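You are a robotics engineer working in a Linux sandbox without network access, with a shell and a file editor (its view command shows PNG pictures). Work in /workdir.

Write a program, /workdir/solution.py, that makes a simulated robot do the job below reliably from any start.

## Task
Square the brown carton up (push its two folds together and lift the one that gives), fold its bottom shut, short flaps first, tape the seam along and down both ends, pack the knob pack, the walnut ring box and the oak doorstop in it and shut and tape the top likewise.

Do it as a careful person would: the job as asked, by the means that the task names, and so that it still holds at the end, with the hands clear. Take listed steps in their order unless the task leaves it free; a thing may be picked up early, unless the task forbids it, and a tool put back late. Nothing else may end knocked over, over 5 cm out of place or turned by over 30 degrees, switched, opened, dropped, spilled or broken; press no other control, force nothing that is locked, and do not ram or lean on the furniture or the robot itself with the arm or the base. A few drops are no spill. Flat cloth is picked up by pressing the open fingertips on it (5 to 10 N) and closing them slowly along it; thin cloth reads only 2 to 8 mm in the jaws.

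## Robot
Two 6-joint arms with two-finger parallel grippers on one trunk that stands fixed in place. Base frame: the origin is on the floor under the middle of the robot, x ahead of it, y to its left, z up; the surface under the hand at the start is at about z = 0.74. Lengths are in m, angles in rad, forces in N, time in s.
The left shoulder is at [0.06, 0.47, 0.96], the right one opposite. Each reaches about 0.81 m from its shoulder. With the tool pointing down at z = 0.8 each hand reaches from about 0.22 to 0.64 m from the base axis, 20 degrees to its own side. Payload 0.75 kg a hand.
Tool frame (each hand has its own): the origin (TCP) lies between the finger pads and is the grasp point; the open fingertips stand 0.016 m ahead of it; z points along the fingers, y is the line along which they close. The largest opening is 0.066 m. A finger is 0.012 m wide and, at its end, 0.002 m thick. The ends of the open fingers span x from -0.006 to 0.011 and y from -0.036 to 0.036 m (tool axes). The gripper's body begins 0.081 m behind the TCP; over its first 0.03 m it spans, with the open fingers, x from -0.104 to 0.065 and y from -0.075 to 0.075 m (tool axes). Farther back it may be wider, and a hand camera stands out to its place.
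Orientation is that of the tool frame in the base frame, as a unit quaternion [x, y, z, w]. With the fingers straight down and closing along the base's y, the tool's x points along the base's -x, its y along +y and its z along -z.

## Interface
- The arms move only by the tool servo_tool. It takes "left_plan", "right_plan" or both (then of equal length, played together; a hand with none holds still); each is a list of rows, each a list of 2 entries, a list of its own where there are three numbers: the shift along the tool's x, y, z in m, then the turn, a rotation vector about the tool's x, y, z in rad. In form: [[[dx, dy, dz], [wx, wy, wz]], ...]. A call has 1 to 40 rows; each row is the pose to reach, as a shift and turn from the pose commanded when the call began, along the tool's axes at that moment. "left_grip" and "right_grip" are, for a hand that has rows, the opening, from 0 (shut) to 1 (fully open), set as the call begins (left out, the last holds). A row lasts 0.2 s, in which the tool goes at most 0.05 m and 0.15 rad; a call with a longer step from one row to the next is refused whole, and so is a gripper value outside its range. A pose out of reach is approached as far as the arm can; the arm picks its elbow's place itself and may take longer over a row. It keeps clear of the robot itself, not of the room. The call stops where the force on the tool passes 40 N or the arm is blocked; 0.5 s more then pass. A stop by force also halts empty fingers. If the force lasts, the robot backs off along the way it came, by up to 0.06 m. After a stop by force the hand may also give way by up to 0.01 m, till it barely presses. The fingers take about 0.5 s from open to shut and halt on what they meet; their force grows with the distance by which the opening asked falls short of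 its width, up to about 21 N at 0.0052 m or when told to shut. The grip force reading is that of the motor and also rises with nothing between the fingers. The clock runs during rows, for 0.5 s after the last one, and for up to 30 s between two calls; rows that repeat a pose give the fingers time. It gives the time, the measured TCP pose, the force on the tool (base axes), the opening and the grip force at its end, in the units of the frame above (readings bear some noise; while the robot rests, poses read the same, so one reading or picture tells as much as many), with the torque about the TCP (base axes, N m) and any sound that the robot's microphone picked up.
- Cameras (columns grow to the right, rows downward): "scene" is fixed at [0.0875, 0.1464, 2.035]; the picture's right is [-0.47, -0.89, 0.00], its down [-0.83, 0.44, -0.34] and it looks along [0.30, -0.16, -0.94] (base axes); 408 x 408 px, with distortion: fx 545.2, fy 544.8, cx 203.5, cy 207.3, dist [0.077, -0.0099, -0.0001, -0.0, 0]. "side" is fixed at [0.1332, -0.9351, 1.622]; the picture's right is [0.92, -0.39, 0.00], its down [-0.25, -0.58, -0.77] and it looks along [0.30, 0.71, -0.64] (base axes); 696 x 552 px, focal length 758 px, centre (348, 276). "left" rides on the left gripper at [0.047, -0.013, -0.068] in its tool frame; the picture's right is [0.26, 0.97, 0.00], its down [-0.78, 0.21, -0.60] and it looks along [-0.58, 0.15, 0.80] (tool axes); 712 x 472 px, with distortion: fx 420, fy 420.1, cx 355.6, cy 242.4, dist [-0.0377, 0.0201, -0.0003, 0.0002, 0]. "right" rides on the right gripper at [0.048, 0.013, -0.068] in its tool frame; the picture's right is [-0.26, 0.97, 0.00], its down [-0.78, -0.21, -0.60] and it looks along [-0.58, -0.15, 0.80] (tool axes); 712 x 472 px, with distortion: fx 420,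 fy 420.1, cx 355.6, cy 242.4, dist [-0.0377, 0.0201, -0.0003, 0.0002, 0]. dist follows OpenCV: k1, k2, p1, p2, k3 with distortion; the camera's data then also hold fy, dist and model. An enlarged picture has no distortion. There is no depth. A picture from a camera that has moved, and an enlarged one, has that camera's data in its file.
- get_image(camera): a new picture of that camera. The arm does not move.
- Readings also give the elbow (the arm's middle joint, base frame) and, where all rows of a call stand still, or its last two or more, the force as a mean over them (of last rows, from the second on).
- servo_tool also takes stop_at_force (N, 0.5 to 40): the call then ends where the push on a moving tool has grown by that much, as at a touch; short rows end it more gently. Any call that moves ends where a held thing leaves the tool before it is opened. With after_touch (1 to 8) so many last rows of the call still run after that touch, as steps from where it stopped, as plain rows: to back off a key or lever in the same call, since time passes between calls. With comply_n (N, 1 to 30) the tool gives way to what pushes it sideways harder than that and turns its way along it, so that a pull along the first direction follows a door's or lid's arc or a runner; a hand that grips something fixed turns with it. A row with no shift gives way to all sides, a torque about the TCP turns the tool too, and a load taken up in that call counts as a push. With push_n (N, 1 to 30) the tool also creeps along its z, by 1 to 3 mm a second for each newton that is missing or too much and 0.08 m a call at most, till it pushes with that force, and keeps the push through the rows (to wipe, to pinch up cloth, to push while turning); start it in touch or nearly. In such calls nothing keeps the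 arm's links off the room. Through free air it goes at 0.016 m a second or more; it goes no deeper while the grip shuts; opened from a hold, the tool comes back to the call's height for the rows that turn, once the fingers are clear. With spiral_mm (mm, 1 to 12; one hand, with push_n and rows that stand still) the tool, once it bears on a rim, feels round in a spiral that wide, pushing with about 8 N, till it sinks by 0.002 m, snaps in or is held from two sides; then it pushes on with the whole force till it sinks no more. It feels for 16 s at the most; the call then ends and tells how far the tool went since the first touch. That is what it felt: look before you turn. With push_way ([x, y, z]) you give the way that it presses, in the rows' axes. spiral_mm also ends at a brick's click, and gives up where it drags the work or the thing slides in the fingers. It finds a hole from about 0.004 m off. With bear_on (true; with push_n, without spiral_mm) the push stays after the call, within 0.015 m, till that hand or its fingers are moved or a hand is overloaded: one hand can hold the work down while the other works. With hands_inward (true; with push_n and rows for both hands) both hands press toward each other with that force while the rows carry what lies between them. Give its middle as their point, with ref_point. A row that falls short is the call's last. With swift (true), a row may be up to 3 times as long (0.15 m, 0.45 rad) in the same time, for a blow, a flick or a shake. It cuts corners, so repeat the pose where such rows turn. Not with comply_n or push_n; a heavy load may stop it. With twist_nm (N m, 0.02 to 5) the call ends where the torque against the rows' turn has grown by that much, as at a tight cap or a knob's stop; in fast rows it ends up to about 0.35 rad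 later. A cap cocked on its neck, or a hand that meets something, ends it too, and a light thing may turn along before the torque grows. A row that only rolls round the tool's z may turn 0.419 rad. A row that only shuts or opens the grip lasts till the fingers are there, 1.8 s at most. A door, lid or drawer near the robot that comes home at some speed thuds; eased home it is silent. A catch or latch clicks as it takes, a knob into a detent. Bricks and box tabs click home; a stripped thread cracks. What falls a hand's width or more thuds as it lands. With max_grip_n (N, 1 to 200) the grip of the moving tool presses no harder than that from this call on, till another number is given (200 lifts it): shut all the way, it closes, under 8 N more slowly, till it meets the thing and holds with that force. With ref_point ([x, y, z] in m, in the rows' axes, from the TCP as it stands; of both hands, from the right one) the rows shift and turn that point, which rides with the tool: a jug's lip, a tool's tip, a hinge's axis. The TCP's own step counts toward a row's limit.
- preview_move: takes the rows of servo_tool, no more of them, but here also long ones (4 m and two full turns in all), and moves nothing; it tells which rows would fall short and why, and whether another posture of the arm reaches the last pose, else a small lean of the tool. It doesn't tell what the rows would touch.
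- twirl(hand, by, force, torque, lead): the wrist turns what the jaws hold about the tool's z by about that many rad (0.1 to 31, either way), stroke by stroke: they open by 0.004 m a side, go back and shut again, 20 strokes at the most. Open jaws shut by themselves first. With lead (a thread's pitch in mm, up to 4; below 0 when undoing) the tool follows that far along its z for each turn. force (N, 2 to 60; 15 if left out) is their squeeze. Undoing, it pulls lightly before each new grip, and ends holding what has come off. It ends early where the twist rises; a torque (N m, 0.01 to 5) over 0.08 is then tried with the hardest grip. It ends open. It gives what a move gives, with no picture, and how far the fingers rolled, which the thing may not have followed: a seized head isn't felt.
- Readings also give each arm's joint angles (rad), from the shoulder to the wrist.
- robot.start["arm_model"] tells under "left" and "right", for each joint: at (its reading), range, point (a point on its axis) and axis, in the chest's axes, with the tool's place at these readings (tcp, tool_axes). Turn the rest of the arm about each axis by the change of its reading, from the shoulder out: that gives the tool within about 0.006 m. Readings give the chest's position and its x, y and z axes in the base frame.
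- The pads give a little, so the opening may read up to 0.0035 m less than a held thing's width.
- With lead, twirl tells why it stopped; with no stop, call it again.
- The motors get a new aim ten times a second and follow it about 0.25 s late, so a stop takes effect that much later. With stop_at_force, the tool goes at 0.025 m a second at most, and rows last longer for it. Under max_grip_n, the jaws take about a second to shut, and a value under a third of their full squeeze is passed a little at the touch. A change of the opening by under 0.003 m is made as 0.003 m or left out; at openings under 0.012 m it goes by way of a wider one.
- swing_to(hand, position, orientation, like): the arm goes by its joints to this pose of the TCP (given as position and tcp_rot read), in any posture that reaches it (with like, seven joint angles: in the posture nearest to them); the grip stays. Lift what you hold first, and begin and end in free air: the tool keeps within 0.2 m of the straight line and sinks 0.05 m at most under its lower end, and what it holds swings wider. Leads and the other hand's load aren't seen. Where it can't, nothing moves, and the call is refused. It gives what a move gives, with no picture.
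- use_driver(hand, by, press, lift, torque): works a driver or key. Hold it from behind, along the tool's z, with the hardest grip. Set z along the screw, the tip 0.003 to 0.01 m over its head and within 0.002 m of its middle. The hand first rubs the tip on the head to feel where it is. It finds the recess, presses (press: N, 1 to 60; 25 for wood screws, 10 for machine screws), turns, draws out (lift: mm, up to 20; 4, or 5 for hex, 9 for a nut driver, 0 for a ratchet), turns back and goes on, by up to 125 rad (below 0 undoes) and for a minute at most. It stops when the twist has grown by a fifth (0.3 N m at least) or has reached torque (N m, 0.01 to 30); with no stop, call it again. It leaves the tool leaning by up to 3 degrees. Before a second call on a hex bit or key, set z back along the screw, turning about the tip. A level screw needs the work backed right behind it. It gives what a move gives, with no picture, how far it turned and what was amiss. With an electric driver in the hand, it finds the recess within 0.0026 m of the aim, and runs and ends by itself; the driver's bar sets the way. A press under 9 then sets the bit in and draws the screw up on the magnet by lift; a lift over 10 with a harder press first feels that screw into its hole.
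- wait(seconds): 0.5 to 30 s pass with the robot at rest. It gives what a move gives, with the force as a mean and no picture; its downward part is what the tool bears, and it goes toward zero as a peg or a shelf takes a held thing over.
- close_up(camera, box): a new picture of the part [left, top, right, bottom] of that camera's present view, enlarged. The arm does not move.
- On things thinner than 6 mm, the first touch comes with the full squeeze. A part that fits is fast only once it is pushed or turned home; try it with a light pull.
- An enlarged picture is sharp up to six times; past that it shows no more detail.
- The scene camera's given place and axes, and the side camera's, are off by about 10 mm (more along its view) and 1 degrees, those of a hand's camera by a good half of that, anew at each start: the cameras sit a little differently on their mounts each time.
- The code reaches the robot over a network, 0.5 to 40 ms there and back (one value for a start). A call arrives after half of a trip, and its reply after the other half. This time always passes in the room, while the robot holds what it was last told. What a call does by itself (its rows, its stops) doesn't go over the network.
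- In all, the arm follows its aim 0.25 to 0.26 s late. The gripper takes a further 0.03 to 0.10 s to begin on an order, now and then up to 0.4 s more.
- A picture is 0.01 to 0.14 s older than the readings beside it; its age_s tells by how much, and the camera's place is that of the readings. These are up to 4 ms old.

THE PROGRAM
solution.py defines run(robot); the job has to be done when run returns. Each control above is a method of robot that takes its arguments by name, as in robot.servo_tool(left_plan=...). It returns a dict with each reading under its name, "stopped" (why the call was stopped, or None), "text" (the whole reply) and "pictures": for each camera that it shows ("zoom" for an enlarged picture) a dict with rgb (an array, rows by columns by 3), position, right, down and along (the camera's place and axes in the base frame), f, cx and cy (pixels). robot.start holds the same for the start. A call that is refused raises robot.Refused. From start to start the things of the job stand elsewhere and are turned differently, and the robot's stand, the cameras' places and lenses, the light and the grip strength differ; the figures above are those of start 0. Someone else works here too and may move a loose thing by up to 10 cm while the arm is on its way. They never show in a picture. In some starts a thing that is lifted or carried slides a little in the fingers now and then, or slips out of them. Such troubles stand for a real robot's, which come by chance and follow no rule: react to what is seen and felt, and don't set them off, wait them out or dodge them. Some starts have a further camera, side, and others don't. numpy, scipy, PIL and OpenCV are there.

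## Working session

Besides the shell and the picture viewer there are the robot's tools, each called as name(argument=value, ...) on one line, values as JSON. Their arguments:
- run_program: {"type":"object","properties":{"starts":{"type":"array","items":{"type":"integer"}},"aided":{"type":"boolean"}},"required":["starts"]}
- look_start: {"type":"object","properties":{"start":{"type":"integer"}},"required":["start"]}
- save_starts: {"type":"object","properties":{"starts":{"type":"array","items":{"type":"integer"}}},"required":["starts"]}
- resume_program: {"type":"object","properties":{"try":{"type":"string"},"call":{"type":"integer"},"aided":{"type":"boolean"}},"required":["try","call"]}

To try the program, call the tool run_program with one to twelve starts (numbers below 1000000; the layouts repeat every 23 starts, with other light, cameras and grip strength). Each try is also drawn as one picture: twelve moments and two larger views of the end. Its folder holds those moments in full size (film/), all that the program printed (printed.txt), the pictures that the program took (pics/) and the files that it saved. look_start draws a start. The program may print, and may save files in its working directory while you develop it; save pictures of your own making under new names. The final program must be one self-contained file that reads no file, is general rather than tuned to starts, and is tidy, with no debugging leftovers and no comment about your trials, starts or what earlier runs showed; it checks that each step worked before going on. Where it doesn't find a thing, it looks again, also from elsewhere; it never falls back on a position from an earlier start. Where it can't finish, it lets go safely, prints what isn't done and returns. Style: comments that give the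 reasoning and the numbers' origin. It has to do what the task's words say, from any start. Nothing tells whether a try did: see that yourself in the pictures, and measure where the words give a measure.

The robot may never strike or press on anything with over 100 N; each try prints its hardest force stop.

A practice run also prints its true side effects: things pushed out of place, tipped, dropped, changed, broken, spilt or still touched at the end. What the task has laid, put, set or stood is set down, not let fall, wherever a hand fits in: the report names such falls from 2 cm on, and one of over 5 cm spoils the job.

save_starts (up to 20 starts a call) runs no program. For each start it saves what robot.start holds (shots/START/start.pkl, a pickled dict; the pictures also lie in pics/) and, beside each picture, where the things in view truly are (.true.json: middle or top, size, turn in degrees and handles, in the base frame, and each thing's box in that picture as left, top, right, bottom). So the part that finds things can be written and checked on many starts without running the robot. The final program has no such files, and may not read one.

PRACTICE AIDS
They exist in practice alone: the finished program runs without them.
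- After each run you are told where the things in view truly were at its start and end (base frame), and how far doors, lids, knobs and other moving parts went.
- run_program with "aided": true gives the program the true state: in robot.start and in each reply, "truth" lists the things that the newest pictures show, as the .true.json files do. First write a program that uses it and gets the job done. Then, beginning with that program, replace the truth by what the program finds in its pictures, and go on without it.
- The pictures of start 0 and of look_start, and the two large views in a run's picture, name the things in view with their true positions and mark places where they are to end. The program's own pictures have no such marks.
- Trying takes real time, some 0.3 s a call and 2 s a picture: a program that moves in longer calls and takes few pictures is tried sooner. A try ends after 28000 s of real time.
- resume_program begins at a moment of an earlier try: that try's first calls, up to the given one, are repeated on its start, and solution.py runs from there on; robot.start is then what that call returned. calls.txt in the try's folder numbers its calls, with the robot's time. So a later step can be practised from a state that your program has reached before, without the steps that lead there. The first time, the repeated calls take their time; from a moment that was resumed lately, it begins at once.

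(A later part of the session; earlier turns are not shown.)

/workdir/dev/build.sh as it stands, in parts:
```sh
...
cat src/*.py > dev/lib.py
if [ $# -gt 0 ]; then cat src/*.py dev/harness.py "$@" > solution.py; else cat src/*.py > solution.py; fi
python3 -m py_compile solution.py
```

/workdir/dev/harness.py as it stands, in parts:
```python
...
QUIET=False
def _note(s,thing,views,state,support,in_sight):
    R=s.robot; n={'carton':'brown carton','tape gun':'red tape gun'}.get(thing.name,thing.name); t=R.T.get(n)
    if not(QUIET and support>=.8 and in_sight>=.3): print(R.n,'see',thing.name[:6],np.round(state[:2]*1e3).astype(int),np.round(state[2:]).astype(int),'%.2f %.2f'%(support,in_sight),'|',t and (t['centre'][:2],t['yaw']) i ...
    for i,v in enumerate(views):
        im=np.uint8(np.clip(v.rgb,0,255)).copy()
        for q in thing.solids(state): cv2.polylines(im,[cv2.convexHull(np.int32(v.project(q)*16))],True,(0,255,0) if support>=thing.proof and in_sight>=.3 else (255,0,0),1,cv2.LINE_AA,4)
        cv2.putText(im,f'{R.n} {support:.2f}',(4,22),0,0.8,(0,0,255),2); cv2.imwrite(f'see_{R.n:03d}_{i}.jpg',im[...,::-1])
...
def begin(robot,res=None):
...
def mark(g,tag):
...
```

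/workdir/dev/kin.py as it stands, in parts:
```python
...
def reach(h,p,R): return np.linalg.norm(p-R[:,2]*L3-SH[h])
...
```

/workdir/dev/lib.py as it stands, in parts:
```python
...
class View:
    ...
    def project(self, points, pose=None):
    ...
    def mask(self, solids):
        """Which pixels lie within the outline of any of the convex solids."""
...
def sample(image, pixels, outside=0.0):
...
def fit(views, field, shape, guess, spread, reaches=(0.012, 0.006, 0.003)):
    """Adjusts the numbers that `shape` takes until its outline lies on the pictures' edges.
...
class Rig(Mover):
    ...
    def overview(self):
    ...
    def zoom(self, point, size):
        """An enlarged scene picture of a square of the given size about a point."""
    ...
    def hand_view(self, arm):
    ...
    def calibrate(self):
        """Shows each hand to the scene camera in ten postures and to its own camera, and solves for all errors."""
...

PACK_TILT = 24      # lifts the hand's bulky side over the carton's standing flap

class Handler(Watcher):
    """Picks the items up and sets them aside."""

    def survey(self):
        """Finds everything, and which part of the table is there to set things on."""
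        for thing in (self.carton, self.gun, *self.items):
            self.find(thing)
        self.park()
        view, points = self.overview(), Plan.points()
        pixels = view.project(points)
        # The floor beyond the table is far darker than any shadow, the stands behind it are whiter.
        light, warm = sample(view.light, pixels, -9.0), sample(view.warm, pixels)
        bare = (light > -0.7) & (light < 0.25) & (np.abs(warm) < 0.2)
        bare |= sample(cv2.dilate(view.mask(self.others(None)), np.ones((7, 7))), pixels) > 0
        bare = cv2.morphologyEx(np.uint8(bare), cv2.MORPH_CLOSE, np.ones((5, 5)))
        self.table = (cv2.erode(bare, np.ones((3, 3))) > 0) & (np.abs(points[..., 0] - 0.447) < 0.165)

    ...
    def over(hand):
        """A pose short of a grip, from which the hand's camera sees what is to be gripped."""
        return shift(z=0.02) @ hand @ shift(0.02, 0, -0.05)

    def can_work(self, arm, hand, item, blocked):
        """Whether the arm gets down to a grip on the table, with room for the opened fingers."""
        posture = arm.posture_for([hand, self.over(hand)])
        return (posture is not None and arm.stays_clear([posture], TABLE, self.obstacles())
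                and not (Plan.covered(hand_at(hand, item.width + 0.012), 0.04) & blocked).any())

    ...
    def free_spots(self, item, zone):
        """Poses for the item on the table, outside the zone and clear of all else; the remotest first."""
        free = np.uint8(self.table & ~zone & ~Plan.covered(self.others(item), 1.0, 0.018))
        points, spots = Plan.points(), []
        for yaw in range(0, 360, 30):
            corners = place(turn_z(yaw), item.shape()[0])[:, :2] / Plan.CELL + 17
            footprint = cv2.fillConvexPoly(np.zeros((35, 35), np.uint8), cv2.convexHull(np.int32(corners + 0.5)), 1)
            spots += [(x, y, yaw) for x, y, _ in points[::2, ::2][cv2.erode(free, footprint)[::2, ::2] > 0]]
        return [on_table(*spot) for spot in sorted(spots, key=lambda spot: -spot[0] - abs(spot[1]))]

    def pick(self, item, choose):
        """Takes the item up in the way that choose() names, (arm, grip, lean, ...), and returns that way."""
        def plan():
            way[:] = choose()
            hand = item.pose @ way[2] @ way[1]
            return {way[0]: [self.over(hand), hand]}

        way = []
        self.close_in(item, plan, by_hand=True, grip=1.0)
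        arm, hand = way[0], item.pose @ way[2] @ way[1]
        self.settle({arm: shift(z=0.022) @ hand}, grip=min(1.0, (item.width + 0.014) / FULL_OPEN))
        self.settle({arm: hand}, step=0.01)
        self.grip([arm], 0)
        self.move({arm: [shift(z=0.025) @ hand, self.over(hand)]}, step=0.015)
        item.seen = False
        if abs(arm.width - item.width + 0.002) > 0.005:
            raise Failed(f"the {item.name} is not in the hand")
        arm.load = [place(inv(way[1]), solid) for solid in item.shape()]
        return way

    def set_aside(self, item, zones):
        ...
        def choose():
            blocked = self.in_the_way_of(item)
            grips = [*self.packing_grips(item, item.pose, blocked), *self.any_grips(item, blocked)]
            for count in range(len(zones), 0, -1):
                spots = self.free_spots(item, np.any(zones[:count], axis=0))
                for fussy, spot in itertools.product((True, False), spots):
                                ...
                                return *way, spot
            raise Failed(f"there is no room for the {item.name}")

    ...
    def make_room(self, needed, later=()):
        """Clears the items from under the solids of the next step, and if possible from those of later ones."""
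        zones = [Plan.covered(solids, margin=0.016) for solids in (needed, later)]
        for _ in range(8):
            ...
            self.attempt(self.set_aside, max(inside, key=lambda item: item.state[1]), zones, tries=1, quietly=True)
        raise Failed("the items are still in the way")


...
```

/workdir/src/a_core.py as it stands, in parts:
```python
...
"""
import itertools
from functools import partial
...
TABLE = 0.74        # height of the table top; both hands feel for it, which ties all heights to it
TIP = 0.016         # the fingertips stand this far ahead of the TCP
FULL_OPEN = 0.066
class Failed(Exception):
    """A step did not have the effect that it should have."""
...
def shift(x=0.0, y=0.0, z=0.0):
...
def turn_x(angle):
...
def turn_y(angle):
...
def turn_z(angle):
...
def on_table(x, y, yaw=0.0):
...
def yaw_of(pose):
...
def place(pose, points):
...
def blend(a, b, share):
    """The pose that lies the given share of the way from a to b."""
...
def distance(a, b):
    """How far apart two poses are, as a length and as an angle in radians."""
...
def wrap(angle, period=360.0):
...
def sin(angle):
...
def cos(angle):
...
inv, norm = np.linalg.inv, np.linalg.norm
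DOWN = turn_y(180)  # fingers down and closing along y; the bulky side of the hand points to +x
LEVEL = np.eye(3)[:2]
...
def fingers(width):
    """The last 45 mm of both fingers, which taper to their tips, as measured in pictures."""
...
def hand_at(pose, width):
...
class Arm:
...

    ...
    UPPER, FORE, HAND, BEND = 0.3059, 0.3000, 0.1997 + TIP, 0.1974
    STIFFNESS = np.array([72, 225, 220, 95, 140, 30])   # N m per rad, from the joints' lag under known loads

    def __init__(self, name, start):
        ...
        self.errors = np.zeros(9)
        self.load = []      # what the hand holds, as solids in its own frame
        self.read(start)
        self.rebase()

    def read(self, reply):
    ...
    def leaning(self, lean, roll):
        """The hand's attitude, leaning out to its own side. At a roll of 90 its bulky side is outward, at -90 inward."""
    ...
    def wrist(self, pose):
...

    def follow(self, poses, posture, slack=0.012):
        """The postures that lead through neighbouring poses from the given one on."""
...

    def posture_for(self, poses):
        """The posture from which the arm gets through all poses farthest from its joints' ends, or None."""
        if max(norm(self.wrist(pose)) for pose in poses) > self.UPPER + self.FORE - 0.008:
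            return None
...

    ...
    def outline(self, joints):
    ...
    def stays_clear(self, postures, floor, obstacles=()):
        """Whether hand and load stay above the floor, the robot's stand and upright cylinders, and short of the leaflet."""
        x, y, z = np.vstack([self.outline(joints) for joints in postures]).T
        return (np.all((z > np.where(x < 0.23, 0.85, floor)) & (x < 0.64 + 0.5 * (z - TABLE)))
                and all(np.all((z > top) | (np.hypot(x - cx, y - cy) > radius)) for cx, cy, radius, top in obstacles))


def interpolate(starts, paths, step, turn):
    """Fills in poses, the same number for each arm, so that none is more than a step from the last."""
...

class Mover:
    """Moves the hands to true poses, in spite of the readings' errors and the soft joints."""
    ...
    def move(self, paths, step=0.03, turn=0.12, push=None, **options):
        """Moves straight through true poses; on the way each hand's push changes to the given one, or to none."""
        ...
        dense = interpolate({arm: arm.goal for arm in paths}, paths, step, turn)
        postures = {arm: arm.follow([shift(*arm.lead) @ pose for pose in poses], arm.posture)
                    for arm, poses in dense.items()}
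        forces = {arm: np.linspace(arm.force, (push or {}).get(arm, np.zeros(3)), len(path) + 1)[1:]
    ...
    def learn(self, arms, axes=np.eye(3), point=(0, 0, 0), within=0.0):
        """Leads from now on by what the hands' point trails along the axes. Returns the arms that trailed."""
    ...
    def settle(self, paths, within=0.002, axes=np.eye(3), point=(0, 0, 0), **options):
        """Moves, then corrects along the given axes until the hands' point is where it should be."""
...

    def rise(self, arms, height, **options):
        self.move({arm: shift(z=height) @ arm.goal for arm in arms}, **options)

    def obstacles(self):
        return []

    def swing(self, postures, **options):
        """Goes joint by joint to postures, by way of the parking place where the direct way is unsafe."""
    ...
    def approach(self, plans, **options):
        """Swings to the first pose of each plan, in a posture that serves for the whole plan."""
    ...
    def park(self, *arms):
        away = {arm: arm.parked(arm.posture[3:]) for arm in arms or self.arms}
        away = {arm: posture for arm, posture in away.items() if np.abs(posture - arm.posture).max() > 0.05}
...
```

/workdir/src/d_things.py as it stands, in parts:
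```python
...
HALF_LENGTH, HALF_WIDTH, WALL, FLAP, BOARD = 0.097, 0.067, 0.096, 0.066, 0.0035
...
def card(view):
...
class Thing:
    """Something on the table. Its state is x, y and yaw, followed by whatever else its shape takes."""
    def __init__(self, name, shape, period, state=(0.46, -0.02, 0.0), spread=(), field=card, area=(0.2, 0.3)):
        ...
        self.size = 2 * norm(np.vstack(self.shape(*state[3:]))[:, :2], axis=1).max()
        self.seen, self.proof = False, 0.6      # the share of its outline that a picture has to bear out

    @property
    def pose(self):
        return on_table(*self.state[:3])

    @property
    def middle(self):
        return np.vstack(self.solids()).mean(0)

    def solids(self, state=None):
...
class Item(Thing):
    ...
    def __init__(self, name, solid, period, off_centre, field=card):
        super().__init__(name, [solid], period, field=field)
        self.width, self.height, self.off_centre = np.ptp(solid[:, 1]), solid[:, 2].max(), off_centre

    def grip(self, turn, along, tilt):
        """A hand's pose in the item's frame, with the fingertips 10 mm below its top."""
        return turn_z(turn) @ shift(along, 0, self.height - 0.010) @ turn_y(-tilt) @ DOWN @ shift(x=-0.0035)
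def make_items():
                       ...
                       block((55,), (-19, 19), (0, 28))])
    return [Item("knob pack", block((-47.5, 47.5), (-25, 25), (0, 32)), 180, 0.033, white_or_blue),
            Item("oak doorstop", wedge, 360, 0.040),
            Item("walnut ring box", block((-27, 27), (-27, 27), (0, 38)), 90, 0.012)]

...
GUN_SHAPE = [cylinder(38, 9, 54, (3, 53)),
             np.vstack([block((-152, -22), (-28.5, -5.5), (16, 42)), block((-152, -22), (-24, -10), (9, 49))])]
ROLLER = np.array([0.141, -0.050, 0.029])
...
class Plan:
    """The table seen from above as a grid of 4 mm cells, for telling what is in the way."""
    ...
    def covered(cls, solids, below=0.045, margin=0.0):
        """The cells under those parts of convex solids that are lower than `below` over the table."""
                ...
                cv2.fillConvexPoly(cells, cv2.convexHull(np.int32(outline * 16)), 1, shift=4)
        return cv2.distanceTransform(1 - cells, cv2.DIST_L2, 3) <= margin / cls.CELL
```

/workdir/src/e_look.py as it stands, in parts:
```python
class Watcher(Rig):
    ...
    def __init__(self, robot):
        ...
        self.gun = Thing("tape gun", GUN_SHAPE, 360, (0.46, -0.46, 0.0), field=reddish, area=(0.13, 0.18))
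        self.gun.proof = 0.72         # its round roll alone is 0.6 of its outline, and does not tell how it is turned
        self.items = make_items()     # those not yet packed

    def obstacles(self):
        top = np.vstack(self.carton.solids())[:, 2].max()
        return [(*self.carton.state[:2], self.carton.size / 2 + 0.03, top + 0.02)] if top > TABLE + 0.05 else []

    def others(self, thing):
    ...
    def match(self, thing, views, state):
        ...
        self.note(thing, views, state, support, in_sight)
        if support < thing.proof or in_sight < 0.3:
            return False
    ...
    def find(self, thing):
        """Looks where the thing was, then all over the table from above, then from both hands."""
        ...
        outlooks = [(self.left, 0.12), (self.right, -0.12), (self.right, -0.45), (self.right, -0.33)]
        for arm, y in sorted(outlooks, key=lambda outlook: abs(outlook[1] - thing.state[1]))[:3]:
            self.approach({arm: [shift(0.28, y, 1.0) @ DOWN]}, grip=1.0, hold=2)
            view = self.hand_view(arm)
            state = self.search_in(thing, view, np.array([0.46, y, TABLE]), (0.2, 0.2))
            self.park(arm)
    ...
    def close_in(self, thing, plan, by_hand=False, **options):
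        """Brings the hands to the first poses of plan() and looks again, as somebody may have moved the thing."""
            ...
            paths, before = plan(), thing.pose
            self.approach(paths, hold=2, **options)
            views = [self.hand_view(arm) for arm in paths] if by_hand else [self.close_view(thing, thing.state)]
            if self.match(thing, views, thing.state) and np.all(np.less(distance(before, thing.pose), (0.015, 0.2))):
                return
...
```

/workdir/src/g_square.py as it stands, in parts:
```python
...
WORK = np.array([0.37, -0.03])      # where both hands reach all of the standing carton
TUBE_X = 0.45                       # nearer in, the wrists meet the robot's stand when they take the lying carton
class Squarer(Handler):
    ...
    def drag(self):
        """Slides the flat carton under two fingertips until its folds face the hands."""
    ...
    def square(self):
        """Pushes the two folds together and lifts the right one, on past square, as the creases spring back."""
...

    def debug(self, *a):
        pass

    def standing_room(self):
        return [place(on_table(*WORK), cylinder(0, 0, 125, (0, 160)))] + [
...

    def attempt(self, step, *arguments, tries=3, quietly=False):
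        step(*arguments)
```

```bash
cd /workdir && python3 - <<'E'
p='src/a_core.py'; s=open(p).read()
def rep(a,b):
    global s
    assert s.count(a)==1,(s.count(a),a); s=s.replace(a,b)
rep('''    STIFFNESS =''','''    REACH = 0.592   # of the wrist; a stretched arm cannot make up for its sag
    STIFFNESS =''')
rep("> self.UPPER + self.FORE - 0.008:","> self.REACH:")
rep('''        self.load = []      # what the hand holds, as solids in its own frame
''','''        self.load = []      # what the hand holds, as solids in its own frame
        self.busy = False   # it holds the work, and must not be parked for a better view
''')
rep('''        """Whether hand and load stay above the floor, the robot's stand and upright cylinders, and short of the leaflet."""
        x, y, z = np.vstack([self.outline(joints) for joints in postures]).T
        return (np.all((z > np.where(x < 0.23, 0.85, floor)) & (x < 0.64 + 0.5 * (z - TABLE)))
''','''        """Whether hand and load stay above a floor, the robot's stand and upright cylinders, and short of the leaflets.

        These stand behind the table from x = 0.615 on; those that face away overhang to x = 0.65 at their top.
        """
        x, y, z = np.vstack([self.outline(joints) for joints in postures]).T
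        return (np.all(z > np.where(x < 0.23, 0.85, floor))
                and np.all((x < np.minimum(0.62 + 0.45 * (z - TABLE), 0.645)) | (z > 1.03))
''')
rep('''arm.follow([shift(*arm.lead) @ pose for pose in poses], arm.posture)
''','''arm.follow([shift(*arm.lead) @ pose for pose in poses], arm.posture, 0.012 + norm(arm.lead))
''')
rep("def follow(self, poses, posture, slack=0.012):","def follow(self, poses, posture, slack):")
rep("for arm in arms or self.arms}","for arm in arms or self.arms if not arm.busy}")
rep('''    def rise(self, arms, height, **options):
        self.move({arm: shift(z=height) @ arm.goal for arm in arms}, **options)
''','''    def rise(self, arms, height, **options):
        self.move({arm: shift(z=height) @ arm.goal for arm in arms}, **options)

    @staticmethod
    def lag(arms):
        return max(distance(arm.pose, arm.goal)[0] for arm in arms)
''')
open(p,'w').write(s)

p='src/d_things.py'; s=open(p).read()
rep("self.seen, self.proof = False, 0.6      # the share of its outline that a picture has to bear out","self.seen = False")
rep('''        return cv2.distanceTransform(1 - cells, cv2.DIST_L2, 3) <= margin / cls.CELL
''','''        return cv2.distanceTransform(1 - cells, cv2.DIST_L2, 3) <= margin / cls.CELL if margin else cells > 0
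''')
rep('''        self.width, self.height, self.off_centre = np.ptp(solid[:, 1]), solid[:, 2].max(), off_centre
''','''        self.width, self.height, self.off_centre = np.ptp(solid[:, 1]), solid[:, 2].max(), off_centre
        self.opening = min(self.width + 0.02, FULL_OPEN)
''')
rep('''    @property
    def middle(self):
        return np.vstack(self.solids()).mean(0)
''','''    @property
    def top(self):
        return np.vstack(self.solids())[:, 2].max()

    def facing(self, yaw):
        """Of the poses in which it looks the same, the one nearest to a yaw."""
        return on_table(*self.state[:2], yaw + wrap(self.state[2] - yaw, self.period))
''')
open(p,'w').write(s)

p='src/e_look.py'; s=open(p).read()
rep('''        self.gun.proof = 0.72         # its round roll alone is 0.6 of its outline, and does not tell how it is turned
''','')
rep('''        top = np.vstack(self.carton.solids())[:, 2].max()
        return [(*self.carton.state[:2], self.carton.size / 2 + 0.03, top + 0.02)] if top > TABLE + 0.05 else []
''','''        carton = self.carton
        return [(*carton.state[:2], carton.size / 2 + 0.03, carton.top + 0.025)] if carton.top > TABLE + 0.03 else []
''')
rep("if support < thing.proof or in_sight < 0.3:","if support < 0.7 or in_sight < 0.25:     # two long sides alone, or the gun's roll, give up to 0.65")
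rep('''            self.approach(paths, hold=2, **options)
''','''            self.approach(paths, hold=2, **options)
            self.learn(paths)
''')
rep('''        for arm, y in sorted(outlooks, key=lambda outlook: abs(outlook[1] - thing.state[1]))[:3]:
''','''        for arm, y in sorted(outlooks, key=lambda outlook: abs(outlook[1] - thing.state[1]))[:3]:
            if arm.busy or arm.load:
                continue
''')
open(p,'w').write(s)
p='dev/harness.py'; s=open(p).read()
rep("support>=thing.proof and in_sight>=.3","support>=.7 and in_sight>=.25")
rep("support>=.8 and in_sight>=.3","support>=.8 and in_sight>=.35")
open(p,'w').write(s)
E
cat > src/f_items.py <<'E'


# ------------------------------------------------------------------------------------ moving items

PACK_TILT = 24      # lifts the hand's bulky side over the carton's standing flap

# A way to take an item: the arm, the hand's pose in the item's frame, and a lean of the hand while it closes.
Way = namedtuple("Way", "arm grip lean")


class Handler(Watcher):
    """Picks the items up and sets them aside."""

    def survey(self):
        """Finds everything, and which part of the table is there to set things on."""
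        for thing in (self.carton, self.gun, *self.items):
            self.find(thing)
        self.park()
        view, points = self.overview(), Plan.points()
        pixels = view.project(points)
        # The floor beyond the table is far darker than any shadow, the stands behind it are whiter.
        light, warm = sample(view.light, pixels, -9.0), sample(view.warm, pixels)
        bare = (light > -0.7) & (light < 0.25) & (np.abs(warm) < 0.2)
        bare |= sample(cv2.dilate(view.mask(self.others(None)), np.ones((7, 7))), pixels) > 0
        bare = cv2.morphologyEx(np.uint8(bare), cv2.MORPH_CLOSE, np.ones((5, 5)))
        self.table = (cv2.erode(bare, np.ones((3, 3))) > 0) & (np.abs(points[..., 0] - 0.444) < 0.162)

    @staticmethod
    def over(hand):
        """A pose short of a grip, from which the hand's camera sees what is to be gripped."""
        return shift(z=0.03) @ hand @ shift(0.02, 0, -0.05)

    def in_the_way_of(self, item):
        """Heights over the table, each with the cells in which something reaches up to it."""
        return [(high, Plan.covered([s for s in self.others(item) if low < s[:, 2].max() - TABLE <= high], 1.0))
                for low, high in ((0.015, 0.042), (0.042, 0.065), (0.065, 0.18))]

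    def can_work(self, arm, hand, item, blocked):
        """Whether the arm gets down to a grip on the table, with room for the opened fingers."""
        if norm(arm.wrist(hand)) > arm.REACH - 0.005:
            return False
        solids = hand_at(hand, item.opening)
        if any(cells.any() and (Plan.covered(solids, height) & cells).any() for height, cells in blocked):
            return False
        posture = arm.posture_for([hand, self.over(hand)])
        return posture is not None and arm.stays_clear([posture], TABLE + 0.01)

    def ways(self, item, pose, blocked, for_packing=False):
        """The ways to take an item at a pose, those that serve for packing first.

        To lean sideways tips the item a little, but reaches farther.
        """
        grips = [(turn, item.off_centre, PACK_TILT, 0) for turn in range(0, 360, item.period)]
        if not for_packing:
            tilts, turns = (20, 0, 45, -20, -45), range(0, 360, min(item.period, 180))
            grips += [(turn, 0.03 * cos(turn) if item.period == 360 else -0.8 * item.off_centre * tilt / 45, tilt, lean)
                      for lean, tilt, turn in itertools.product((0, 15, -15), tilts, turns)]
        for (turn, along, tilt, lean), arm in itertools.product(grips, self.arms):
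            grip = item.grip(turn, along, tilt)
            axis = shift(*grip[:3, 3]) @ turn_z(turn)
            way = Way(arm, grip, axis @ turn_x(lean) @ inv(axis))
            if self.can_work(arm, pose @ way.lean @ grip, item, blocked):
                yield way

    def free_spots(self, item, zone):
        """Poses for the item on the table, outside the zone and clear of all else; the remotest first."""
        free = np.uint8(self.table & ~zone & ~Plan.covered(self.others(item), 1.0, 0.018))
        points, spots = Plan.points(), []
        for yaw in range(0, 360, 30):
            corners = place(turn_z(yaw), item.shape()[0])[:, :2] / Plan.CELL + 17
            footprint = cv2.fillConvexPoly(np.zeros((35, 35), np.uint8), cv2.convexHull(np.int32(corners + 0.5)), 1)
            spots += [(x, y, yaw) for x, y, _ in points[::3, ::2][cv2.erode(free, footprint)[::3, ::2] > 0]]
        return [on_table(*spot) for spot in sorted(spots, key=lambda spot: -spot[0] - abs(spot[1]))]

    def plan_move(self, item, zones):
        """A way and a spot outside as many of the zones as can be, if possible one to pack the item from.

        Where no arm reaches both the item and such a spot, it is a spot from which the other arm can go on.
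        """
        def moves(ways, spots):
            return ((way, spot) for spot in spots for way in ways
                    if self.can_work(way.arm, spot @ way.grip, item, blocked))

        def first(candidates, wanted):
            return next((move for move in candidates if any(self.ways(item, move[1], blocked, **wanted))), None)

        blocked = self.in_the_way_of(item)
        ways = list(self.ways(item, item.pose, blocked))
        goals = [self.free_spots(item, np.any(zones[:count], axis=0)) for count in range(len(zones), 0, -1)]
        for spots, for_packing in itertools.product(goals, (True, False)):
            if move := first(moves(ways, spots), {"for_packing": for_packing}):
                return move
        midway = self.free_spots(item, False & self.table)
        midway.sort(key=lambda spot: norm(spot[:2, 3] - (0.3, -0.1 * np.sign(item.state[1]))))
        for way, spot in itertools.islice(moves(ways, midway), 0, 400, 10):
            if any(moves(list(self.ways(item, spot, blocked)), goals[-1])):
                return way, spot
        raise Failed(f"there is no room for the {item.name}")

    def check_hold(self, arm, item, grip):
        """Feels whether the item is in the fingers and looks how it sits there; returns the grip as it now is."""
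        def seated(x):
            return shift(*x[:3]) @ turn_y(x[3]) @ inv(grip)

        if abs(arm.width - item.width + 0.002) > 0.005:
            raise Failed(f"the {item.name} is not in the hand")
        view = self.hand_view(arm)
        found, support, _ = fit([view], item.field, lambda x: [place(arm.pose @ seated(x), *item.shape())],
                                np.zeros(4), np.array([0.005, 0.001, 0.004, 4.0]))
        self.debug(item.name, found, support)
        grip = inv(seated(found)) if support > 0.7 else grip
        arm.load = [place(inv(grip), *item.shape())]
        return grip

    def pick(self, item, choose):
        """Takes the item up as choose() has it, which returns a way and a place; returns arm, grip and that place."""
        def plan():
            chosen[:] = way, _ = choose()
            hand = item.pose @ way.lean @ way.grip
            return {way.arm: [self.over(hand), hand]}

        chosen = []
        self.close_in(item, plan, by_hand=True, grip=item.opening / FULL_OPEN)
        (arm, grip, lean), target = chosen
        hand = item.pose @ lean @ grip
        self.settle({arm: shift(z=0.028) @ hand}, step=0.015)
        self.settle({arm: hand}, step=0.01, within=0.0025)
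        self.grip([arm], 0)
        item.seen = False
        self.move({arm: [shift(z=0.025) @ hand, self.over(hand)]}, step=0.015)
        return arm, self.check_hold(arm, item, grip), target

    def set_down(self, arm, item, grip, spot):
        self.approach({arm: [self.over(spot @ grip), spot @ grip]}, hold=2)
        self.learn([arm])
        seat = self.check_hold(arm, item, grip)
        # What has swivelled in the fingers is levelled by the table.
        hand = shift(*(spot @ seat)[:3, 3] - (spot @ grip)[:3, 3]) @ spot @ grip
        self.settle({arm: shift(z=0.025) @ hand}, within=0.003)
        self.settle({arm: hand}, step=0.008, within=0.003)
        self.grip([arm], item.opening)
        arm.load = []
        item.state, item.seen = np.r_[spot[:2, 3], yaw_of(spot)], True
        self.move({arm: [shift(z=0.025) @ hand, self.over(hand)]})
        self.park(arm)

    def set_aside(self, item, zones):
        self.find(item)
        arm, grip, spot = self.pick(item, lambda: self.plan_move(item, zones))
        self.set_down(arm, item, grip, spot)

    def make_room(self, needed, later=()):
        """Clears the items from under the solids of the next step, and if possible from those of later ones."""
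        zones = [Plan.covered(solids, margin=0.016) for solids in (needed, later)]
        crowded, stuck = Plan.covered(needed, margin=0.008), []
        for _ in range(10):
            for item in self.items:
                self.find(item)
            inside = [item for item in self.items if (Plan.covered(item.solids()) & crowded).any()]
            if not inside:
                return
            # From left to right, as the room on the left is scarce and only the left arm reaches it.
            item = min(inside, key=lambda item: (stuck.count(item), -item.state[1]))
            if not self.succeeds(self.set_aside, item, zones):
                stuck.append(item)
        raise Failed("the items are still in the way")
E
sed -i 's/^import itertools$/import itertools\nfrom collections import namedtuple/' src/a_core.py
cat > src/h_flip.py <<'E'


# ---------------------------------------------------------------------------- standing and turning

# The long flaps' creases over the table: bottom up the carton stands on its top flaps, upright on its shut bottom.
RIM_BOTTOM_UP, RIM_UPRIGHT = FLAP + WALL, WALL + 0.004


class Turner(Squarer):
    """Stands the tube up, turns it on the table and turns it over."""

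    def expect(self, pose, rim, short=0.0, long=0.0):
        """Takes it that the carton now stands at a pose, with its upper flaps at these angles."""
        self.rim, self.flaps = rim, (short, short, long, long)
        self.carton = Thing("carton", partial(standing_shape, rim), 180, (*pose[:2, 3], yaw_of(pose), 0, *self.flaps),
                            [3] + [5] * 4)
        self.carton.seen = True

    def find_standing(self):
        self.park()
        self.carton.state[4:] = self.flaps
        self.find(self.carton)

    def tube(self):
        """The middle of the lying tube, with x toward its top."""
        return self.carton.facing(-90) @ shift(HALF_WIDTH * cos(self.carton.state[3]), 0, 0.068) @ turn_z(90)

    def push_out(self):
        """Pushes the tube away by the edge of its upper flap, with two fingers, which also lines it up."""
        def hand(x, up=0.0, yaw=0.0):
            return shift(*place(self.tube(), (x - 0.121, 0, 0.051 + up))) @ turn_z(yaw) @ DOWN

        self.find(self.carton)
        if self.tube()[0, 3] > TUBE_X - 0.008 and abs(yaw_of(self.tube())) < 12:
            return
        self.close_in(self.carton, lambda: {self.right: [hand(-0.025, 0.09), hand(-0.02)]}, grip=1.0)
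        self.settle({self.right: hand(-0.02, yaw=yaw_of(self.tube()))}, within=0.004)
        end = shift(max(TUBE_X - self.tube()[0, 3], 0.015)) @ hand(0)
        self.settle({self.right: [hand(0, yaw=yaw_of(self.tube())), end]}, within=0.004, step=0.012)
        self.move({self.right: [shift(-0.02) @ end, shift(-0.03, 0, 0.08) @ end]})
        self.carton.state[0] += end[0, 3] - hand(0)[0, 3]
        self.park()
        self.find(self.carton)
        if self.tube()[0, 3] < TUBE_X - 0.012:
            raise Failed("the tube lies too near the robot's stand")

    def flap_pinches(self, tube, back=0.0, splay=0.0):
        """The hands on the two short bottom flaps, which they may bend out a little to stay within reach.

        They slope by 28 degrees: less would meet the robot's stand at first, more would be out of reach in the end.
        """
        return {arm: tube @ shift(-WALL / 2, arm.side * 0.096) @ turn_z(-arm.side * splay)
                @ shift(-0.024 - back, 0, -0.0035) @ turn_y(-62) @ DOWN for arm in self.arms}

    def stand_up(self):
        """Takes the lying tube by its short bottom flaps and stands it on its top flaps."""
        def carried(angle, lift=0.025):
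            """The tube on its way, with its lowest edge `lift` over the table."""
            pose = blend(self.tube(), on_table(*WORK), angle / 90)
            pose[2, 3] = TABLE + 0.114 * sin(angle) + 0.068 * cos(angle) + lift
            return pose @ turn_y(angle)

        def plan():
            self.push_out()
            poses = [self.flap_pinches(shift(z=z) @ self.tube(), 0.06) for z in (0.11, 0.03)]
            return together(poses + [self.flap_pinches(carried(a), splay=a / 6) for a in (0, 30, 60, 90)])

        self.close_in(self.carton, plan, grip=0.6)
        self.settle(self.flap_pinches(shift(z=0.025) @ self.tube(), 0.055), within=0.003)
        self.settle(self.flap_pinches(self.tube()), step=0.015, within=0.004)
        self.grip(self.arms, 0)
        if not all(0.0005 < arm.width < 0.008 for arm in self.arms):
            raise Failed("the flaps are not between the fingers")
        self.debug("pinched")
        self.move(together([self.flap_pinches(carried(a), splay=a / 6) for a in range(0, 91, 5)]))
        self.debug("carried")
        self.learn(self.arms)
        self.move(together([self.flap_pinches(carried(90, -0.002), splay=splay) for splay in (15, 0)]), step=0.006)
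        self.grip(self.arms, 0.033)
        self.move({arm: shift(0, arm.side * 0.005, 0.06) @ arm.goal @ turn_y(28) for arm in self.arms})
        self.expect(on_table(*WORK, -90), RIM_BOTTOM_UP)
        self.find_standing()

    def in_place(self, yaw, slack=1.0):
        apart, askew = distance(self.carton.facing(yaw), on_table(*WORK, yaw))
        return apart < 0.008 * slack and askew < 0.07 * slack

    def turn_path(self, yaw):
        start, end = self.carton.facing((self.carton.state[2] + 135) % 180 - 135), on_table(*WORK, yaw)
        return [start] + interpolate({0: start}, {0: [end]}, 0.015, 0.08)[0]

    def turn_by_flap(self, yaw, slack=1.0):
        """Pinches the long flap on the right hand's side and slides the carton to the work place and to a yaw."""
        def pinches(up=0.0):
            lean = self.carton.state[7 if cos(yaw_of(self.turn_path(yaw)[0]) - self.carton.state[2]) > 0 else 6]
            return [pose @ shift(0, 0.03 * sin(lean) - HALF_WIDTH, self.rim + 0.028 + up) @ DOWN
                    for pose in self.turn_path(yaw)]

        arm = self.right
        for _ in range(4):
            self.find_standing()
            if self.in_place(yaw, slack):
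                return
            self.make_room([place(pose, self.carton.shape(0)[0]) for pose in self.turn_path(yaw)], self.standing_room())
            self.close_in(self.carton, lambda: {arm: pinches(0.075)[:1] + pinches()}, grip=0.6)
            self.settle({arm: pinches(0.05)[0]}, within=0.003)
            self.settle({arm: pinches()[0]}, step=0.015, within=0.003)
            self.grip([arm], 0)
            self.settle({arm: pinches()}, step=0.015, turn=0.08, within=0.003)
            self.grip([arm], 0.033)
            self.rise([arm], 0.075)
            self.carton.state[:3] = *WORK, yaw
            slack = max(slack, 1.5)
        raise Failed("the carton does not turn")

    def turn_by_walls(self, yaw):
        """Slides the carton between the open left hand and the shut right one: three points that fix its yaw.

        The right hand keeps coming from the right, since its wrist would go straight if it turned along.
        """
        def hands(pose, gap=0.0, up=0.0):
            tips = {arm: pose @ shift(0, arm.side * (0.075 + gap), self.rim - 0.032 + up) for arm in self.arms}
            tips[self.right] = shift(*tips[self.right][:3, 3]) @ turn_z(10)
            return {arm: tips[arm] @ arm.leaning(40, 90) for arm in self.arms}

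        for slack in (1.0, 1.5, 1.5, 2.0):
            self.find_standing()
            if self.in_place(yaw, slack):
                return
            self.make_room([place(pose, self.carton.shape(0)[0]) for pose in self.turn_path(yaw)], self.standing_room())
            self.close_in(self.carton, lambda: together([hands(self.turn_path(yaw)[0], 0.05, 0.11)]
                                                        + [hands(pose) for pose in self.turn_path(yaw)]),
                          grip={self.left: 1.0, self.right: 0.0})
            path = self.turn_path(yaw)
            self.settle(hands(path[0], 0.016), within=0.003)
            self.move(hands(path[0], -0.009), step=0.008)
            self.move(together([hands(pose, -0.009) for pose in path]), step=0.01)
            self.move(together([hands(path[-1], 0.02), hands(path[-1], 0.05, 0.11)]))
            self.carton.state[:3] = *WORK, yaw
        raise Failed("the carton does not turn")

    def turn_over(self):
        """Clamps the carton between the ends of both hands' pads, near its centre of mass, and rolls the wrists."""
        def hands(height, angle=0.0, gap=0.0):
            middle = self.carton.facing(0) @ shift(z=height) @ turn_y(90 - angle)
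            return {arm: middle @ shift(0, arm.side * (0.069 + gap)) @ arm.leaning(90, -90) @ shift(x=-0.0035)
                    for arm in self.arms}

        def rolled(angle):
            return hands(0.014 + 0.099 * sin(angle) + max(0.088 * cos(angle), -0.074 * cos(angle)), angle, -0.015)

        def plan():
            self.turn_by_walls(0)
            self.make_room(self.standing_room())
            return together([hands(0.21, gap=0.045), hands(0.088)] + [rolled(a) for a in range(0, 181, 30)])

        self.close_in(self.carton, plan, grip=0.35)
        self.settle(hands(0.12, gap=0.022), within=0.004)
        self.settle(hands(0.090, gap=0.012))
        self.move(hands(0.090, gap=-0.015), step=0.006)
        self.debug("clamped")
        self.move(together([rolled(angle) for angle in range(0, 181, 5)]), step=0.015, turn=0.1)
        self.debug("rolled")
        self.move(hands(0.076, 180, -0.015), step=0.005)
        self.move(together([hands(0.085, 180, 0.03), hands(0.24, 180, 0.1)]), step=0.015)
        self.expect(self.carton.facing(0), RIM_UPRIGHT)
        self.find_standing()
E
cat > src/i_flaps.py <<'E'


# ------------------------------------------------------------------------------------------- flaps

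TAPE_YAW = -35      # with the seam at this slant, the right arm gets the tape gun round both ends


def on_flap(angle, radius, gap):
    """A point outside a flap that is folded by an angle: how far inward of its crease, and how far above."""
    return radius * sin(angle) - gap * cos(angle), radius * cos(angle) + gap * sin(angle)


class Folder(Turner):
    """Folds the upper flaps. The fingertips follow the flaps' arcs, as they do not slide on card."""

    def fold_along(self, stages, hands):
        """Folds stage by stage, making up for the flaps' resistance; a hand that stays far behind has met a jam."""
        for angles in stages:
            self.move(together([hands(angle) for angle in angles]), step=0.008)
            self.debug(angles[-1])
            if self.lag(self.arms) > 0.013:
                raise Failed("the flaps jam")
            self.learn(self.arms)

    def fold_short_flaps(self):
        """Creases both short flaps far inward and holds them there, so that they stay about level by themselves.

        A flap springs back by a little less than half, and the long flaps pass over the short ones from 82 degrees on.
        """
        def tips(inward, up, lean=25):
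            return {arm: self.carton.facing(-90) @ turn_z(90) @ shift(0, arm.side * (HALF_LENGTH - inward), self.rim + up)
                    @ arm.leaning(lean, 0) @ shift(x=-0.0035) for arm in self.arms}

        def hands(angle):
            inward, up = on_flap(angle, 0.042, 0.004)
            return tips(inward, up - BOARD, np.interp(angle, (100, 140), (25, 10)))

        def plan():
            self.turn_by_flap(-90, slack=2.0)
            return together([tips(-0.05, 0.10), tips(-0.02, 0.04), hands(90), hands(155)])

        self.close_in(self.carton, plan, grip=0.0)
        self.settle(tips(-0.02, 0.039), within=0.003)
        self.fold_along([(0, 15, 30), (45, 60), (75, 90), (105, 120), (135,)], hands)
        self.move(together([hands(145), hands(155)]), step=0.008)
        self.debug(155)
        self.robot.wait(seconds=20)
        self.move(together([tips(0.03, -0.03, 15), tips(0.036, 0.05), tips(0, 0.10)]), step=0.012)
        self.expect(self.carton.pose, self.rim, short=85)
        self.find_standing()
        self.debug("creased")

    def on_long_flap(self, arm, inward, up, lean=None, along=-0.01):
        """An open hand with both fingertips on its long flap. At 45 degrees the right arm's wrist would be straight."""
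        lean = lean or (45 if arm is self.left else 28)
        return (self.carton.facing(TAPE_YAW) @ shift(along, arm.side * (HALF_WIDTH - inward), self.rim + up)
                @ arm.leaning(lean, 90))

    def fold_long_flaps(self):
        """Folds both long flaps; then the left hand reaches over the seam and holds both, which frees the right."""
        left, right, hand = self.left, self.right, self.on_long_flap

        def hands(angle):
            gap = np.interp(angle, (0, 90), (0.009, 0.004))
            return {arm: hand(arm, *on_flap(angle, 0.046, gap)) for arm in self.arms}

        def plan():
            (self.turn_by_walls if self.flaps[2] else self.turn_by_flap)(TAPE_YAW)
            return together([{arm: hand(arm, -0.06, 0.10) for arm in self.arms}, hands(0), hands(90)])

        self.close_in(self.carton, plan, grip=1.0)
        self.settle({arm: hand(arm, -0.027, 0.046) for arm in self.arms}, within=0.003)
        self.fold_along([(0, 10, 20), (30, 40)], hands)
        self.flaps = self.flaps[:2] + (50, 50)
        self.fold_along([(50, 60), (70, 80)], hands)
        self.move(hands(90), step=0.008, push={arm: (0, 0, -2) for arm in self.arms})
        self.debug("shut")
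        self.move({right: hand(right, 0.032, 0.004)}, step=0.008, push={right: (0, 0, -2)})
        self.move({left: [hand(left, 0.05, 0.018, 55), hand(left, 0.08, 0.018, 58)]}, step=0.008)
        self.learn([left], LEVEL)
        self.move({left: hand(left, 0.08, 0.004, 58)}, step=0.008, push={left: (0, 0, -9)})
        left.busy = True
        self.move({right: hand(right, 0.0, 0.10)})
        self.debug("held")
        self.carton.state[4:] = 90
        if abs(left.pose[2, 3] - TABLE - self.rim - 0.004) > 0.007:
            raise Failed("the long flaps do not lie flat")
E
cat > src/j_tape.py <<'E'


# ------------------------------------------------------------------------------------------ taping

# The gun at work, in the carton's frame: nose down, with the tape trailing toward +x.
NOSE_DOWN = turn_y(90) @ turn_x(90)
# The handle is taken just behind the roll. Lifted, the gun swivels in the pads until it rests against the hand.
GUN_GRIP = shift(-0.046, -0.017, 0.020) @ turn_z(180) @ DOWN
GUN_HANG = shift(-0.051, -0.018, 0.032) @ turn_y(-27.5) @ turn_z(180) @ DOWN @ shift(z=TIP)


class Taper(Folder):
    """Tapes the seam with the gun in the right hand."""

    def gun_arc(self, angles):
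        """The hand's way as it raises the gun's handle while the nose stays on the table."""
        return [self.gun.pose @ shift(0.2 * (1 - cos(angle)), 0, 0.2 * sin(angle)) @ GUN_GRIP for angle in angles]

    def holds_gun(self):
        return 0.017 < self.right.width < 0.028

    def take_gun(self):
        arm = self.right
        self.close_in(self.gun, lambda: {arm: [self.gun.pose @ shift(0.03, 0, 0.16) @ GUN_GRIP, *self.gun_arc((0, 50))]},
                      by_hand=True, grip=0.75)
        self.settle({arm: shift(z=0.05) @ self.gun.pose @ GUN_GRIP})
        self.settle({arm: self.gun.pose @ GUN_GRIP}, step=0.012)
        self.grip([arm], 0)
        if not self.holds_gun():
            raise Failed("the tape gun is not in the hand")
        self.held, self.gun.seen = GUN_HANG, False
        arm.load = [place(inv(self.held), solid) for solid in (*GUN_SHAPE, ROLLER[None])]
        self.move({arm: self.gun_arc(range(5, 46, 5)) + [shift(z=0.11) @ self.gun_arc([45])[0]]}, step=0.02)

    def put_gun_back(self):
        arm, arc = self.right, self.gun_arc(range(40, -1, -5))
        self.approach({arm: [shift(z=0.11) @ arc[0], *arc]})
        self.settle({arm: shift(z=0.03) @ arc[0]}, within=0.004, axes=LEVEL)
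        self.settle({arm: arc}, step=0.015, within=0.004)
        self.grip([arm], 0.05)
        arm.load, self.gun.seen = [], True
        self.rise([arm], 0.16)
        self.debug("gun back")
        self.park(arm)

    def gun_hand(self, x, z, lean):
        """The hand for the roller's middle at x and z (mm, from the middle of the rim) and the gun's lean toward -x."""
        return (self.carton.facing(TAPE_YAW) @ shift(x / 1000, 0, self.rim + z / 1000) @ turn_y(-lean) @ NOSE_DOWN
                @ shift(*-ROLLER) @ self.held)

    def measure_gun(self):
        """Shows the gun to the scene camera in two attitudes and fits how it sits in the hand."""
        arm, views, hands = self.right, [], []
        for i, stop in enumerate([(150, 70, 0), (140, 40, -55)]):
            if i:
                self.move({arm: self.gun_hand(*stop)}, hold=2)
            else:
                self.approach({arm: [self.gun_hand(*stop), self.gun_hand(125, -30, -62), self.gun_hand(0, 15, 0),
                                     self.gun_hand(-122, -18, 62)]}, hold=2)
            hands.append(arm.pose)
            views.append(self.zoom(place(arm.pose @ inv(self.held), (0, 0, 0.029)), 0.4))
        if not self.holds_gun():
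            raise Failed("the tape gun has slipped out of the hand")
        self.debug("gun", views, hands)

    def lay_tape(self):
        """Rolls the tape up the far end, along the seam and down the near end, in one strip.

        The tape takes from about 4 N on. Hand and grip give way, so the roller is sent some way into the card:
        it touches the ends at x = 111 and the top at z = 16. It would catch under the rim if it were pressed
        round the corners, so it is lifted there; the tape bridges such a short way.
        """
        arm, frame = self.right, self.carton.facing(TAPE_YAW)[:3, :3].T
        roller = place(inv(self.held), ROLLER)

        def roll(*stops, along="xyz", settle=False):
            stops = np.vstack([np.linspace(a, b, 5)[1:] for a, b in itertools.pairwise([last[:], *stops])])
            last[:] = stops[-1]
            path, axes = {arm: [self.gun_hand(*stop) for stop in stops]}, frame[["xyz".index(a) for a in along]]
            if settle:
                self.settle(path, 0.003, axes, roller, step=0.01, turn=0.06)
            else:
                self.move(path, step=0.008, turn=0.06)
                self.learn([arm], axes, roller)
            self.debug("roll", last)
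            if not self.holds_gun():
                raise Failed("the tape gun has slipped out of the hand")

        last = [140, 40, -55]
        roll((135, 5, -62), settle=True)
        roll((125, -30, -62), settle=True)
        roll((85, -30, -62), (85, -12, -62), along="y")
        roll((112, 24, -50), settle=True)
        roll((85, 26, -35), settle=True)
        roll((85, -5, -30), (50, -5, -15), along="xy")

        # The tape now holds the flaps. The left hand makes way and presses the carton down beside the seam.
        hand = partial(self.on_long_flap, self.left)
        self.move({self.left: [hand(0.08, 0.028, 58), hand(0.018, 0.028, 50)]}, step=0.01)
        self.move({self.left: hand(0.018, 0.004, 50)}, step=0.008, push={self.left: (0, 0, -19)})

        roll((-20, -5, 0), along="xy")
        roll((-88, -5, 25), along="xy")
        roll((-100, 24, 45), settle=True)
        roll((-122, 10, 58), settle=True)
        roll((-122, -18, 64), settle=True)
        roll((-75, -18, 64), (-75, -45, 64), along="y")
        # The roll would meet the rim before the blade meets the card, but the tape parts as the gun is drawn away.
        roll((-135, -40, 55), (-160, -20, 45), along="y")
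        roll((-160, 70, 20), (-60, 110, 0), along="y")
E
cat > src/k_pack.py <<'E'


# ----------------------------------------------------------------------------------------- packing

# Where the fingertips let each item go along the seam, how the hand leans for that, and how high the item then is.
# The finger rail just fits between the short flaps, so the hand leans to reach toward the ends.
STOWAGE = {"knob pack": (0.048, 20, 0.018), "oak doorstop": (-0.048, -20, 0.018), "walnut ring box": (-0.003, 0, 0.008)}
FLOOR = 0.008


class Packer(Taper):
    """Lays the items side by side across the upright carton."""

    def stow_path(self, arm, item, grip):
        """The hand's poses from over the carton down to where it lets go.

        The item goes in at the middle. Lower down it moves close to the far long wall, which makes room for the
        hand's camera on the near side and brings the hand's bulky side clear of the far flap.
        """
        along, lean, high = STOWAGE[item.name]
        nominal = turn_y(-PACK_TILT) @ DOWN
        grip = turn_z(90 * round(yaw_of(nominal @ inv(grip)) / 90)) @ grip
        off_centre = grip[0, 3]

        def hand(share, across, up):
            tip = (share * along, -arm.side * across, FLOOR + grip[2, 3] + up)
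            return self.carton.facing(0) @ shift(*tip) @ turn_y(-share * lean) @ turn_z(-90 * arm.side) @ nominal

        aside = min(0.048, off_centre + 0.060 - np.vstack(item.shape())[:, 0].max())
        return [hand(0, off_centre, 0.20), hand(0, off_centre, 0.135), hand(0, aside, 0.085), hand(1, aside, 0.06),
                hand(1, aside, high)]

    def pack(self, item):
        def choose():
            if way := next(self.ways(item, item.pose, self.in_the_way_of(item), for_packing=True), None):
                return way, None
            raise Failed(f"the {item.name} is out of reach")

        self.turn_by_flap(0, slack=2.0)
        for _ in range(2):
            self.find(item)
            if not any(self.ways(item, item.pose, self.in_the_way_of(item), for_packing=True)):
                self.set_aside(item, [False & self.table])
        arm, grip, _ = self.pick(item, choose)
        arm.busy = True
        self.close_in(self.carton, lambda: {arm: self.stow_path(arm, item, grip)})
        path = self.stow_path(arm, item, self.check_hold(arm, item, grip))
        self.settle({arm: shift(z=-0.025) @ path[0]})
        for pose in path[1:]:
            self.settle({arm: pose}, step=0.01, turn=0.08, within=0.003)
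            self.debug("stow")
        self.grip([arm], item.width + 0.01)
        arm.load, arm.busy = [], False
        self.items.remove(item)
        self.move({arm: path[-2::-1]}, step=0.015)
        self.debug("packed")
        self.park(arm)
E
cat > src/z_job.py <<'E'


class Job(Packer):

    def succeeds(self, step, *arguments):
        step(*arguments)
        return True

    def debug(self, *a):
        pass
E
python3 - <<'E'
p='/workdir/src/g_square.py'; s=open(p).read()
i=s.index('    def debug(self'); j=s.index('    def standing_room'); s=s[:i]+s[j:]
s=s[:s.index('\n    def attempt')]
open(p,'w').write(s)
p='/workdir/src/a_core.py'; s=open(p).read()
s=s.replace('''class Mover:''','''def together(steps):
    """Turns a list of poses for several hands into a path for each hand."""
    return {arm: [poses[arm] for poses in steps] for arm in steps[0]}


class Mover:''')
open(p,'w').write(s)
E
cat > dev/x2.py <<'E'
@guarded
def run(robot):
    global QUIET; QUIET=True
    g=begin(robot); g.calibrate(); g.survey(); mark(g,'surveyed'); g.drag(); mark(g,'dragged'); g.square(); mark(g,'squared')
    g.stand_up(); mark(g,'standing'); g.fold_short_flaps(); mark(g,'short'); g.fold_long_flaps(); mark(g,'long')
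E
dev/build.sh dev/x2.py; python3 -c "
import sys; sys.path.insert(0,'dev')
from ld import *
print(NOSE_DOWN[:3,:3].round())"
```

```text
[[ 0.  1.  0.]
 [ 0.  0. -1.]
 [-1.  0.  0.]]
```

run_program(starts=[13], aided=true)

```text
start 13: the program ran to its end; ended at 261 s after 130 calls; force stops 0; side effects: none; picture: runs/074_start13/film.png
truly, at the start (base frame, m): brown carton middle [0.39, -0.09, 0.742], turned -90.0 degrees; knob pack middle [0.55, 0.005, 0.756], turned 97.0 degrees; brown carton inside top [0.348, -0.09, 0.808], turned -90.0 degrees; walnut ring box middle [0.393, 0.183, 0.759], turned 20.0 degrees; oak doorstop middle [0.466, 0.117, 0.757], turned 88.0 degrees; brown carton front bottom flap middle [0.309, -0.09, 0.742], turned to 0.0 degrees (shut 90.0, open 0.0); brown carton left bottom flap middle [0.313, -0.06, 0.748], turned to 0.0 degrees (shut 90.0, open 0.0); brown carton back bottom flap middle [0.309, -0.22, 0.75], turned to 0.0 degrees (shut 90.0, open 0.0); brown carton left wall middle [0.39, -0.06, 0.748], turned to 2.0 degrees (shut 90.0, open 0.0); brown carton back wall middle [0.39, -0.22, 0.75], turned to 178.0 degrees (shut 90.0, open 0.0); brown carton left top flap middle [0.467, -0.06, 0.748], turned to 0.0 degrees (shut 90.0, open 0.0); brown carton front top flap middle [0.471, -0.09, 0.742], turned to 0.0 degrees (shut 90.0, open 0.0); brown carton back top flap middle [0.471, -0.22, 0.75], turned to 0.0 degrees (shut 90.0, open 0.0); red tape gun middle [0.434, -0.461, 0.769], turned 10.0 degrees; carton leaflet middle [0.719, -0.155, 0.873], turned -90.0 degrees
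truly, at the end (base frame, m): brown carton middle [0.39, -0.09, 0.742], turned -90.0 degrees; knob pack middle [0.55, 0.005, 0.756], turned 97.0 degrees; brown carton inside top [0.348, -0.09, 0.808], turned -90.0 degrees; walnut ring box middle [0.567, 0.211, 0.759], turned 1.0 degrees; oak doorstop middle [0.495, 0.186, 0.757], turned -89.0 degrees; red tape gun middle [0.434, -0.461, 0.769], turned 10.0 degrees
truly, parts that move: brown carton front bottom flap turns from 90 (shut) to 0 (open) degrees: 0 at the start, 0 to 0 on the way, 0 at the end; brown carton left bottom flap turns from 90 (shut) to 0 (open) degrees: 0 at the start, 0 to 0 on the way, 0 at the end; brown carton back bottom flap turns from 90 (shut) to 0 (open) degrees: 0 at the start, 0 to 0 on the way, 0 at the end; brown carton left wall turns from 90 (shut) to 0 (open) degrees: 2 at the start, 2 to 2 on the way, 2 at the end; brown carton back wall turns from 90 (shut) to 0 (open) degrees: 178 at the start, 178 to 178 on the way, 178 at the end; brown carton left top flap turns from 90 (shut) to 0 (open) degrees: 0 at the start, 0 to 0 on the way, 0 at the end; brown carton front top flap turns from 90 (shut) to 0 (open) degrees: 0 at the start, 0 to 0 on the way, 0 at the end; brown carton back top flap turns from 90 (shut) to 0 (open) degrees: 0 at the start, 0 to 0 on the way, 0 at the end
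52 see carton [ 388 -154] [-90] 0.78 1.00 | ([0.39, -0.09], -90.0)
54 see tape g [ 439 -417] [-58] 0.61 0.91 | 
59 see tape g [ 430 -460] [11] 0.76 1.00 | ([0.434, -0.461], 10.0)
== surveyed 66
87 car ('walnut ring box', array([-0.0029,  0.0012,  0.0002,  0.2453]), np.float64(0.9499999999999998)) ([0.39, -0.09, 0.742], -90.0, 0) wall 2.0 bb=0 fb=0 lb=0 bt=0 ft=0 lt=0
     l [379. 206. 830.] lag [4. 2. 7.] w 0.053     r [ 210. -598. 1025.] lag [ 2. -1.  4.] w 0.066
90 car ('walnut ring box', array([ 0.0002,  0.0006,  0.0001, -0.0648]), np.float64(0.875)) ([0.39, -0.09, 0.742], -90.0, 0) wall 2.0 fb=0 lb=0 ft=0 lt=0
     l [555. 241. 824.] lag [ 7. -3. 12.] w 0.053     r [ 210. -598. 1025.] lag [ 2. -1.  4.] w 0.066
112 car ('oak doorstop', array([ 0.0009,  0.0001, -0.0014, -0.0856]), np.float64(1.0)) ([0.39, -0.09, 0.742], -90.0, 0) wall 2.0 bb=0 fb=0 lb=0 bt=0 ft=0 lt=0
     l [465. 121. 832.] lag [-2. -6.  3.] w 0.037     r [ 210. -598. 1025.] lag [ 2. -2.  4.] w 0.066
116 car ('oak doorstop', array([-0.0014,  0.0012,  0.001 ,  1.1856]), np.float64(1.0)) ([0.39, -0.09, 0.742], -90.0, 0) wall 2.0 fb=0 lb=0 bt=0 ft=0 lt=0
     l [486. 193. 823.] lag [ 6. -4. 11.] w 0.037     r [ 210. -598. 1025.] lag [ 2. -2.  4.] w 0.066
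line 1031, in pick
line 900, in close_in
line 1026, in plan
line 1057, in <lambda>
line 1006, in plan_move
<run_path>.Failed: there is no room for the knob pack
```

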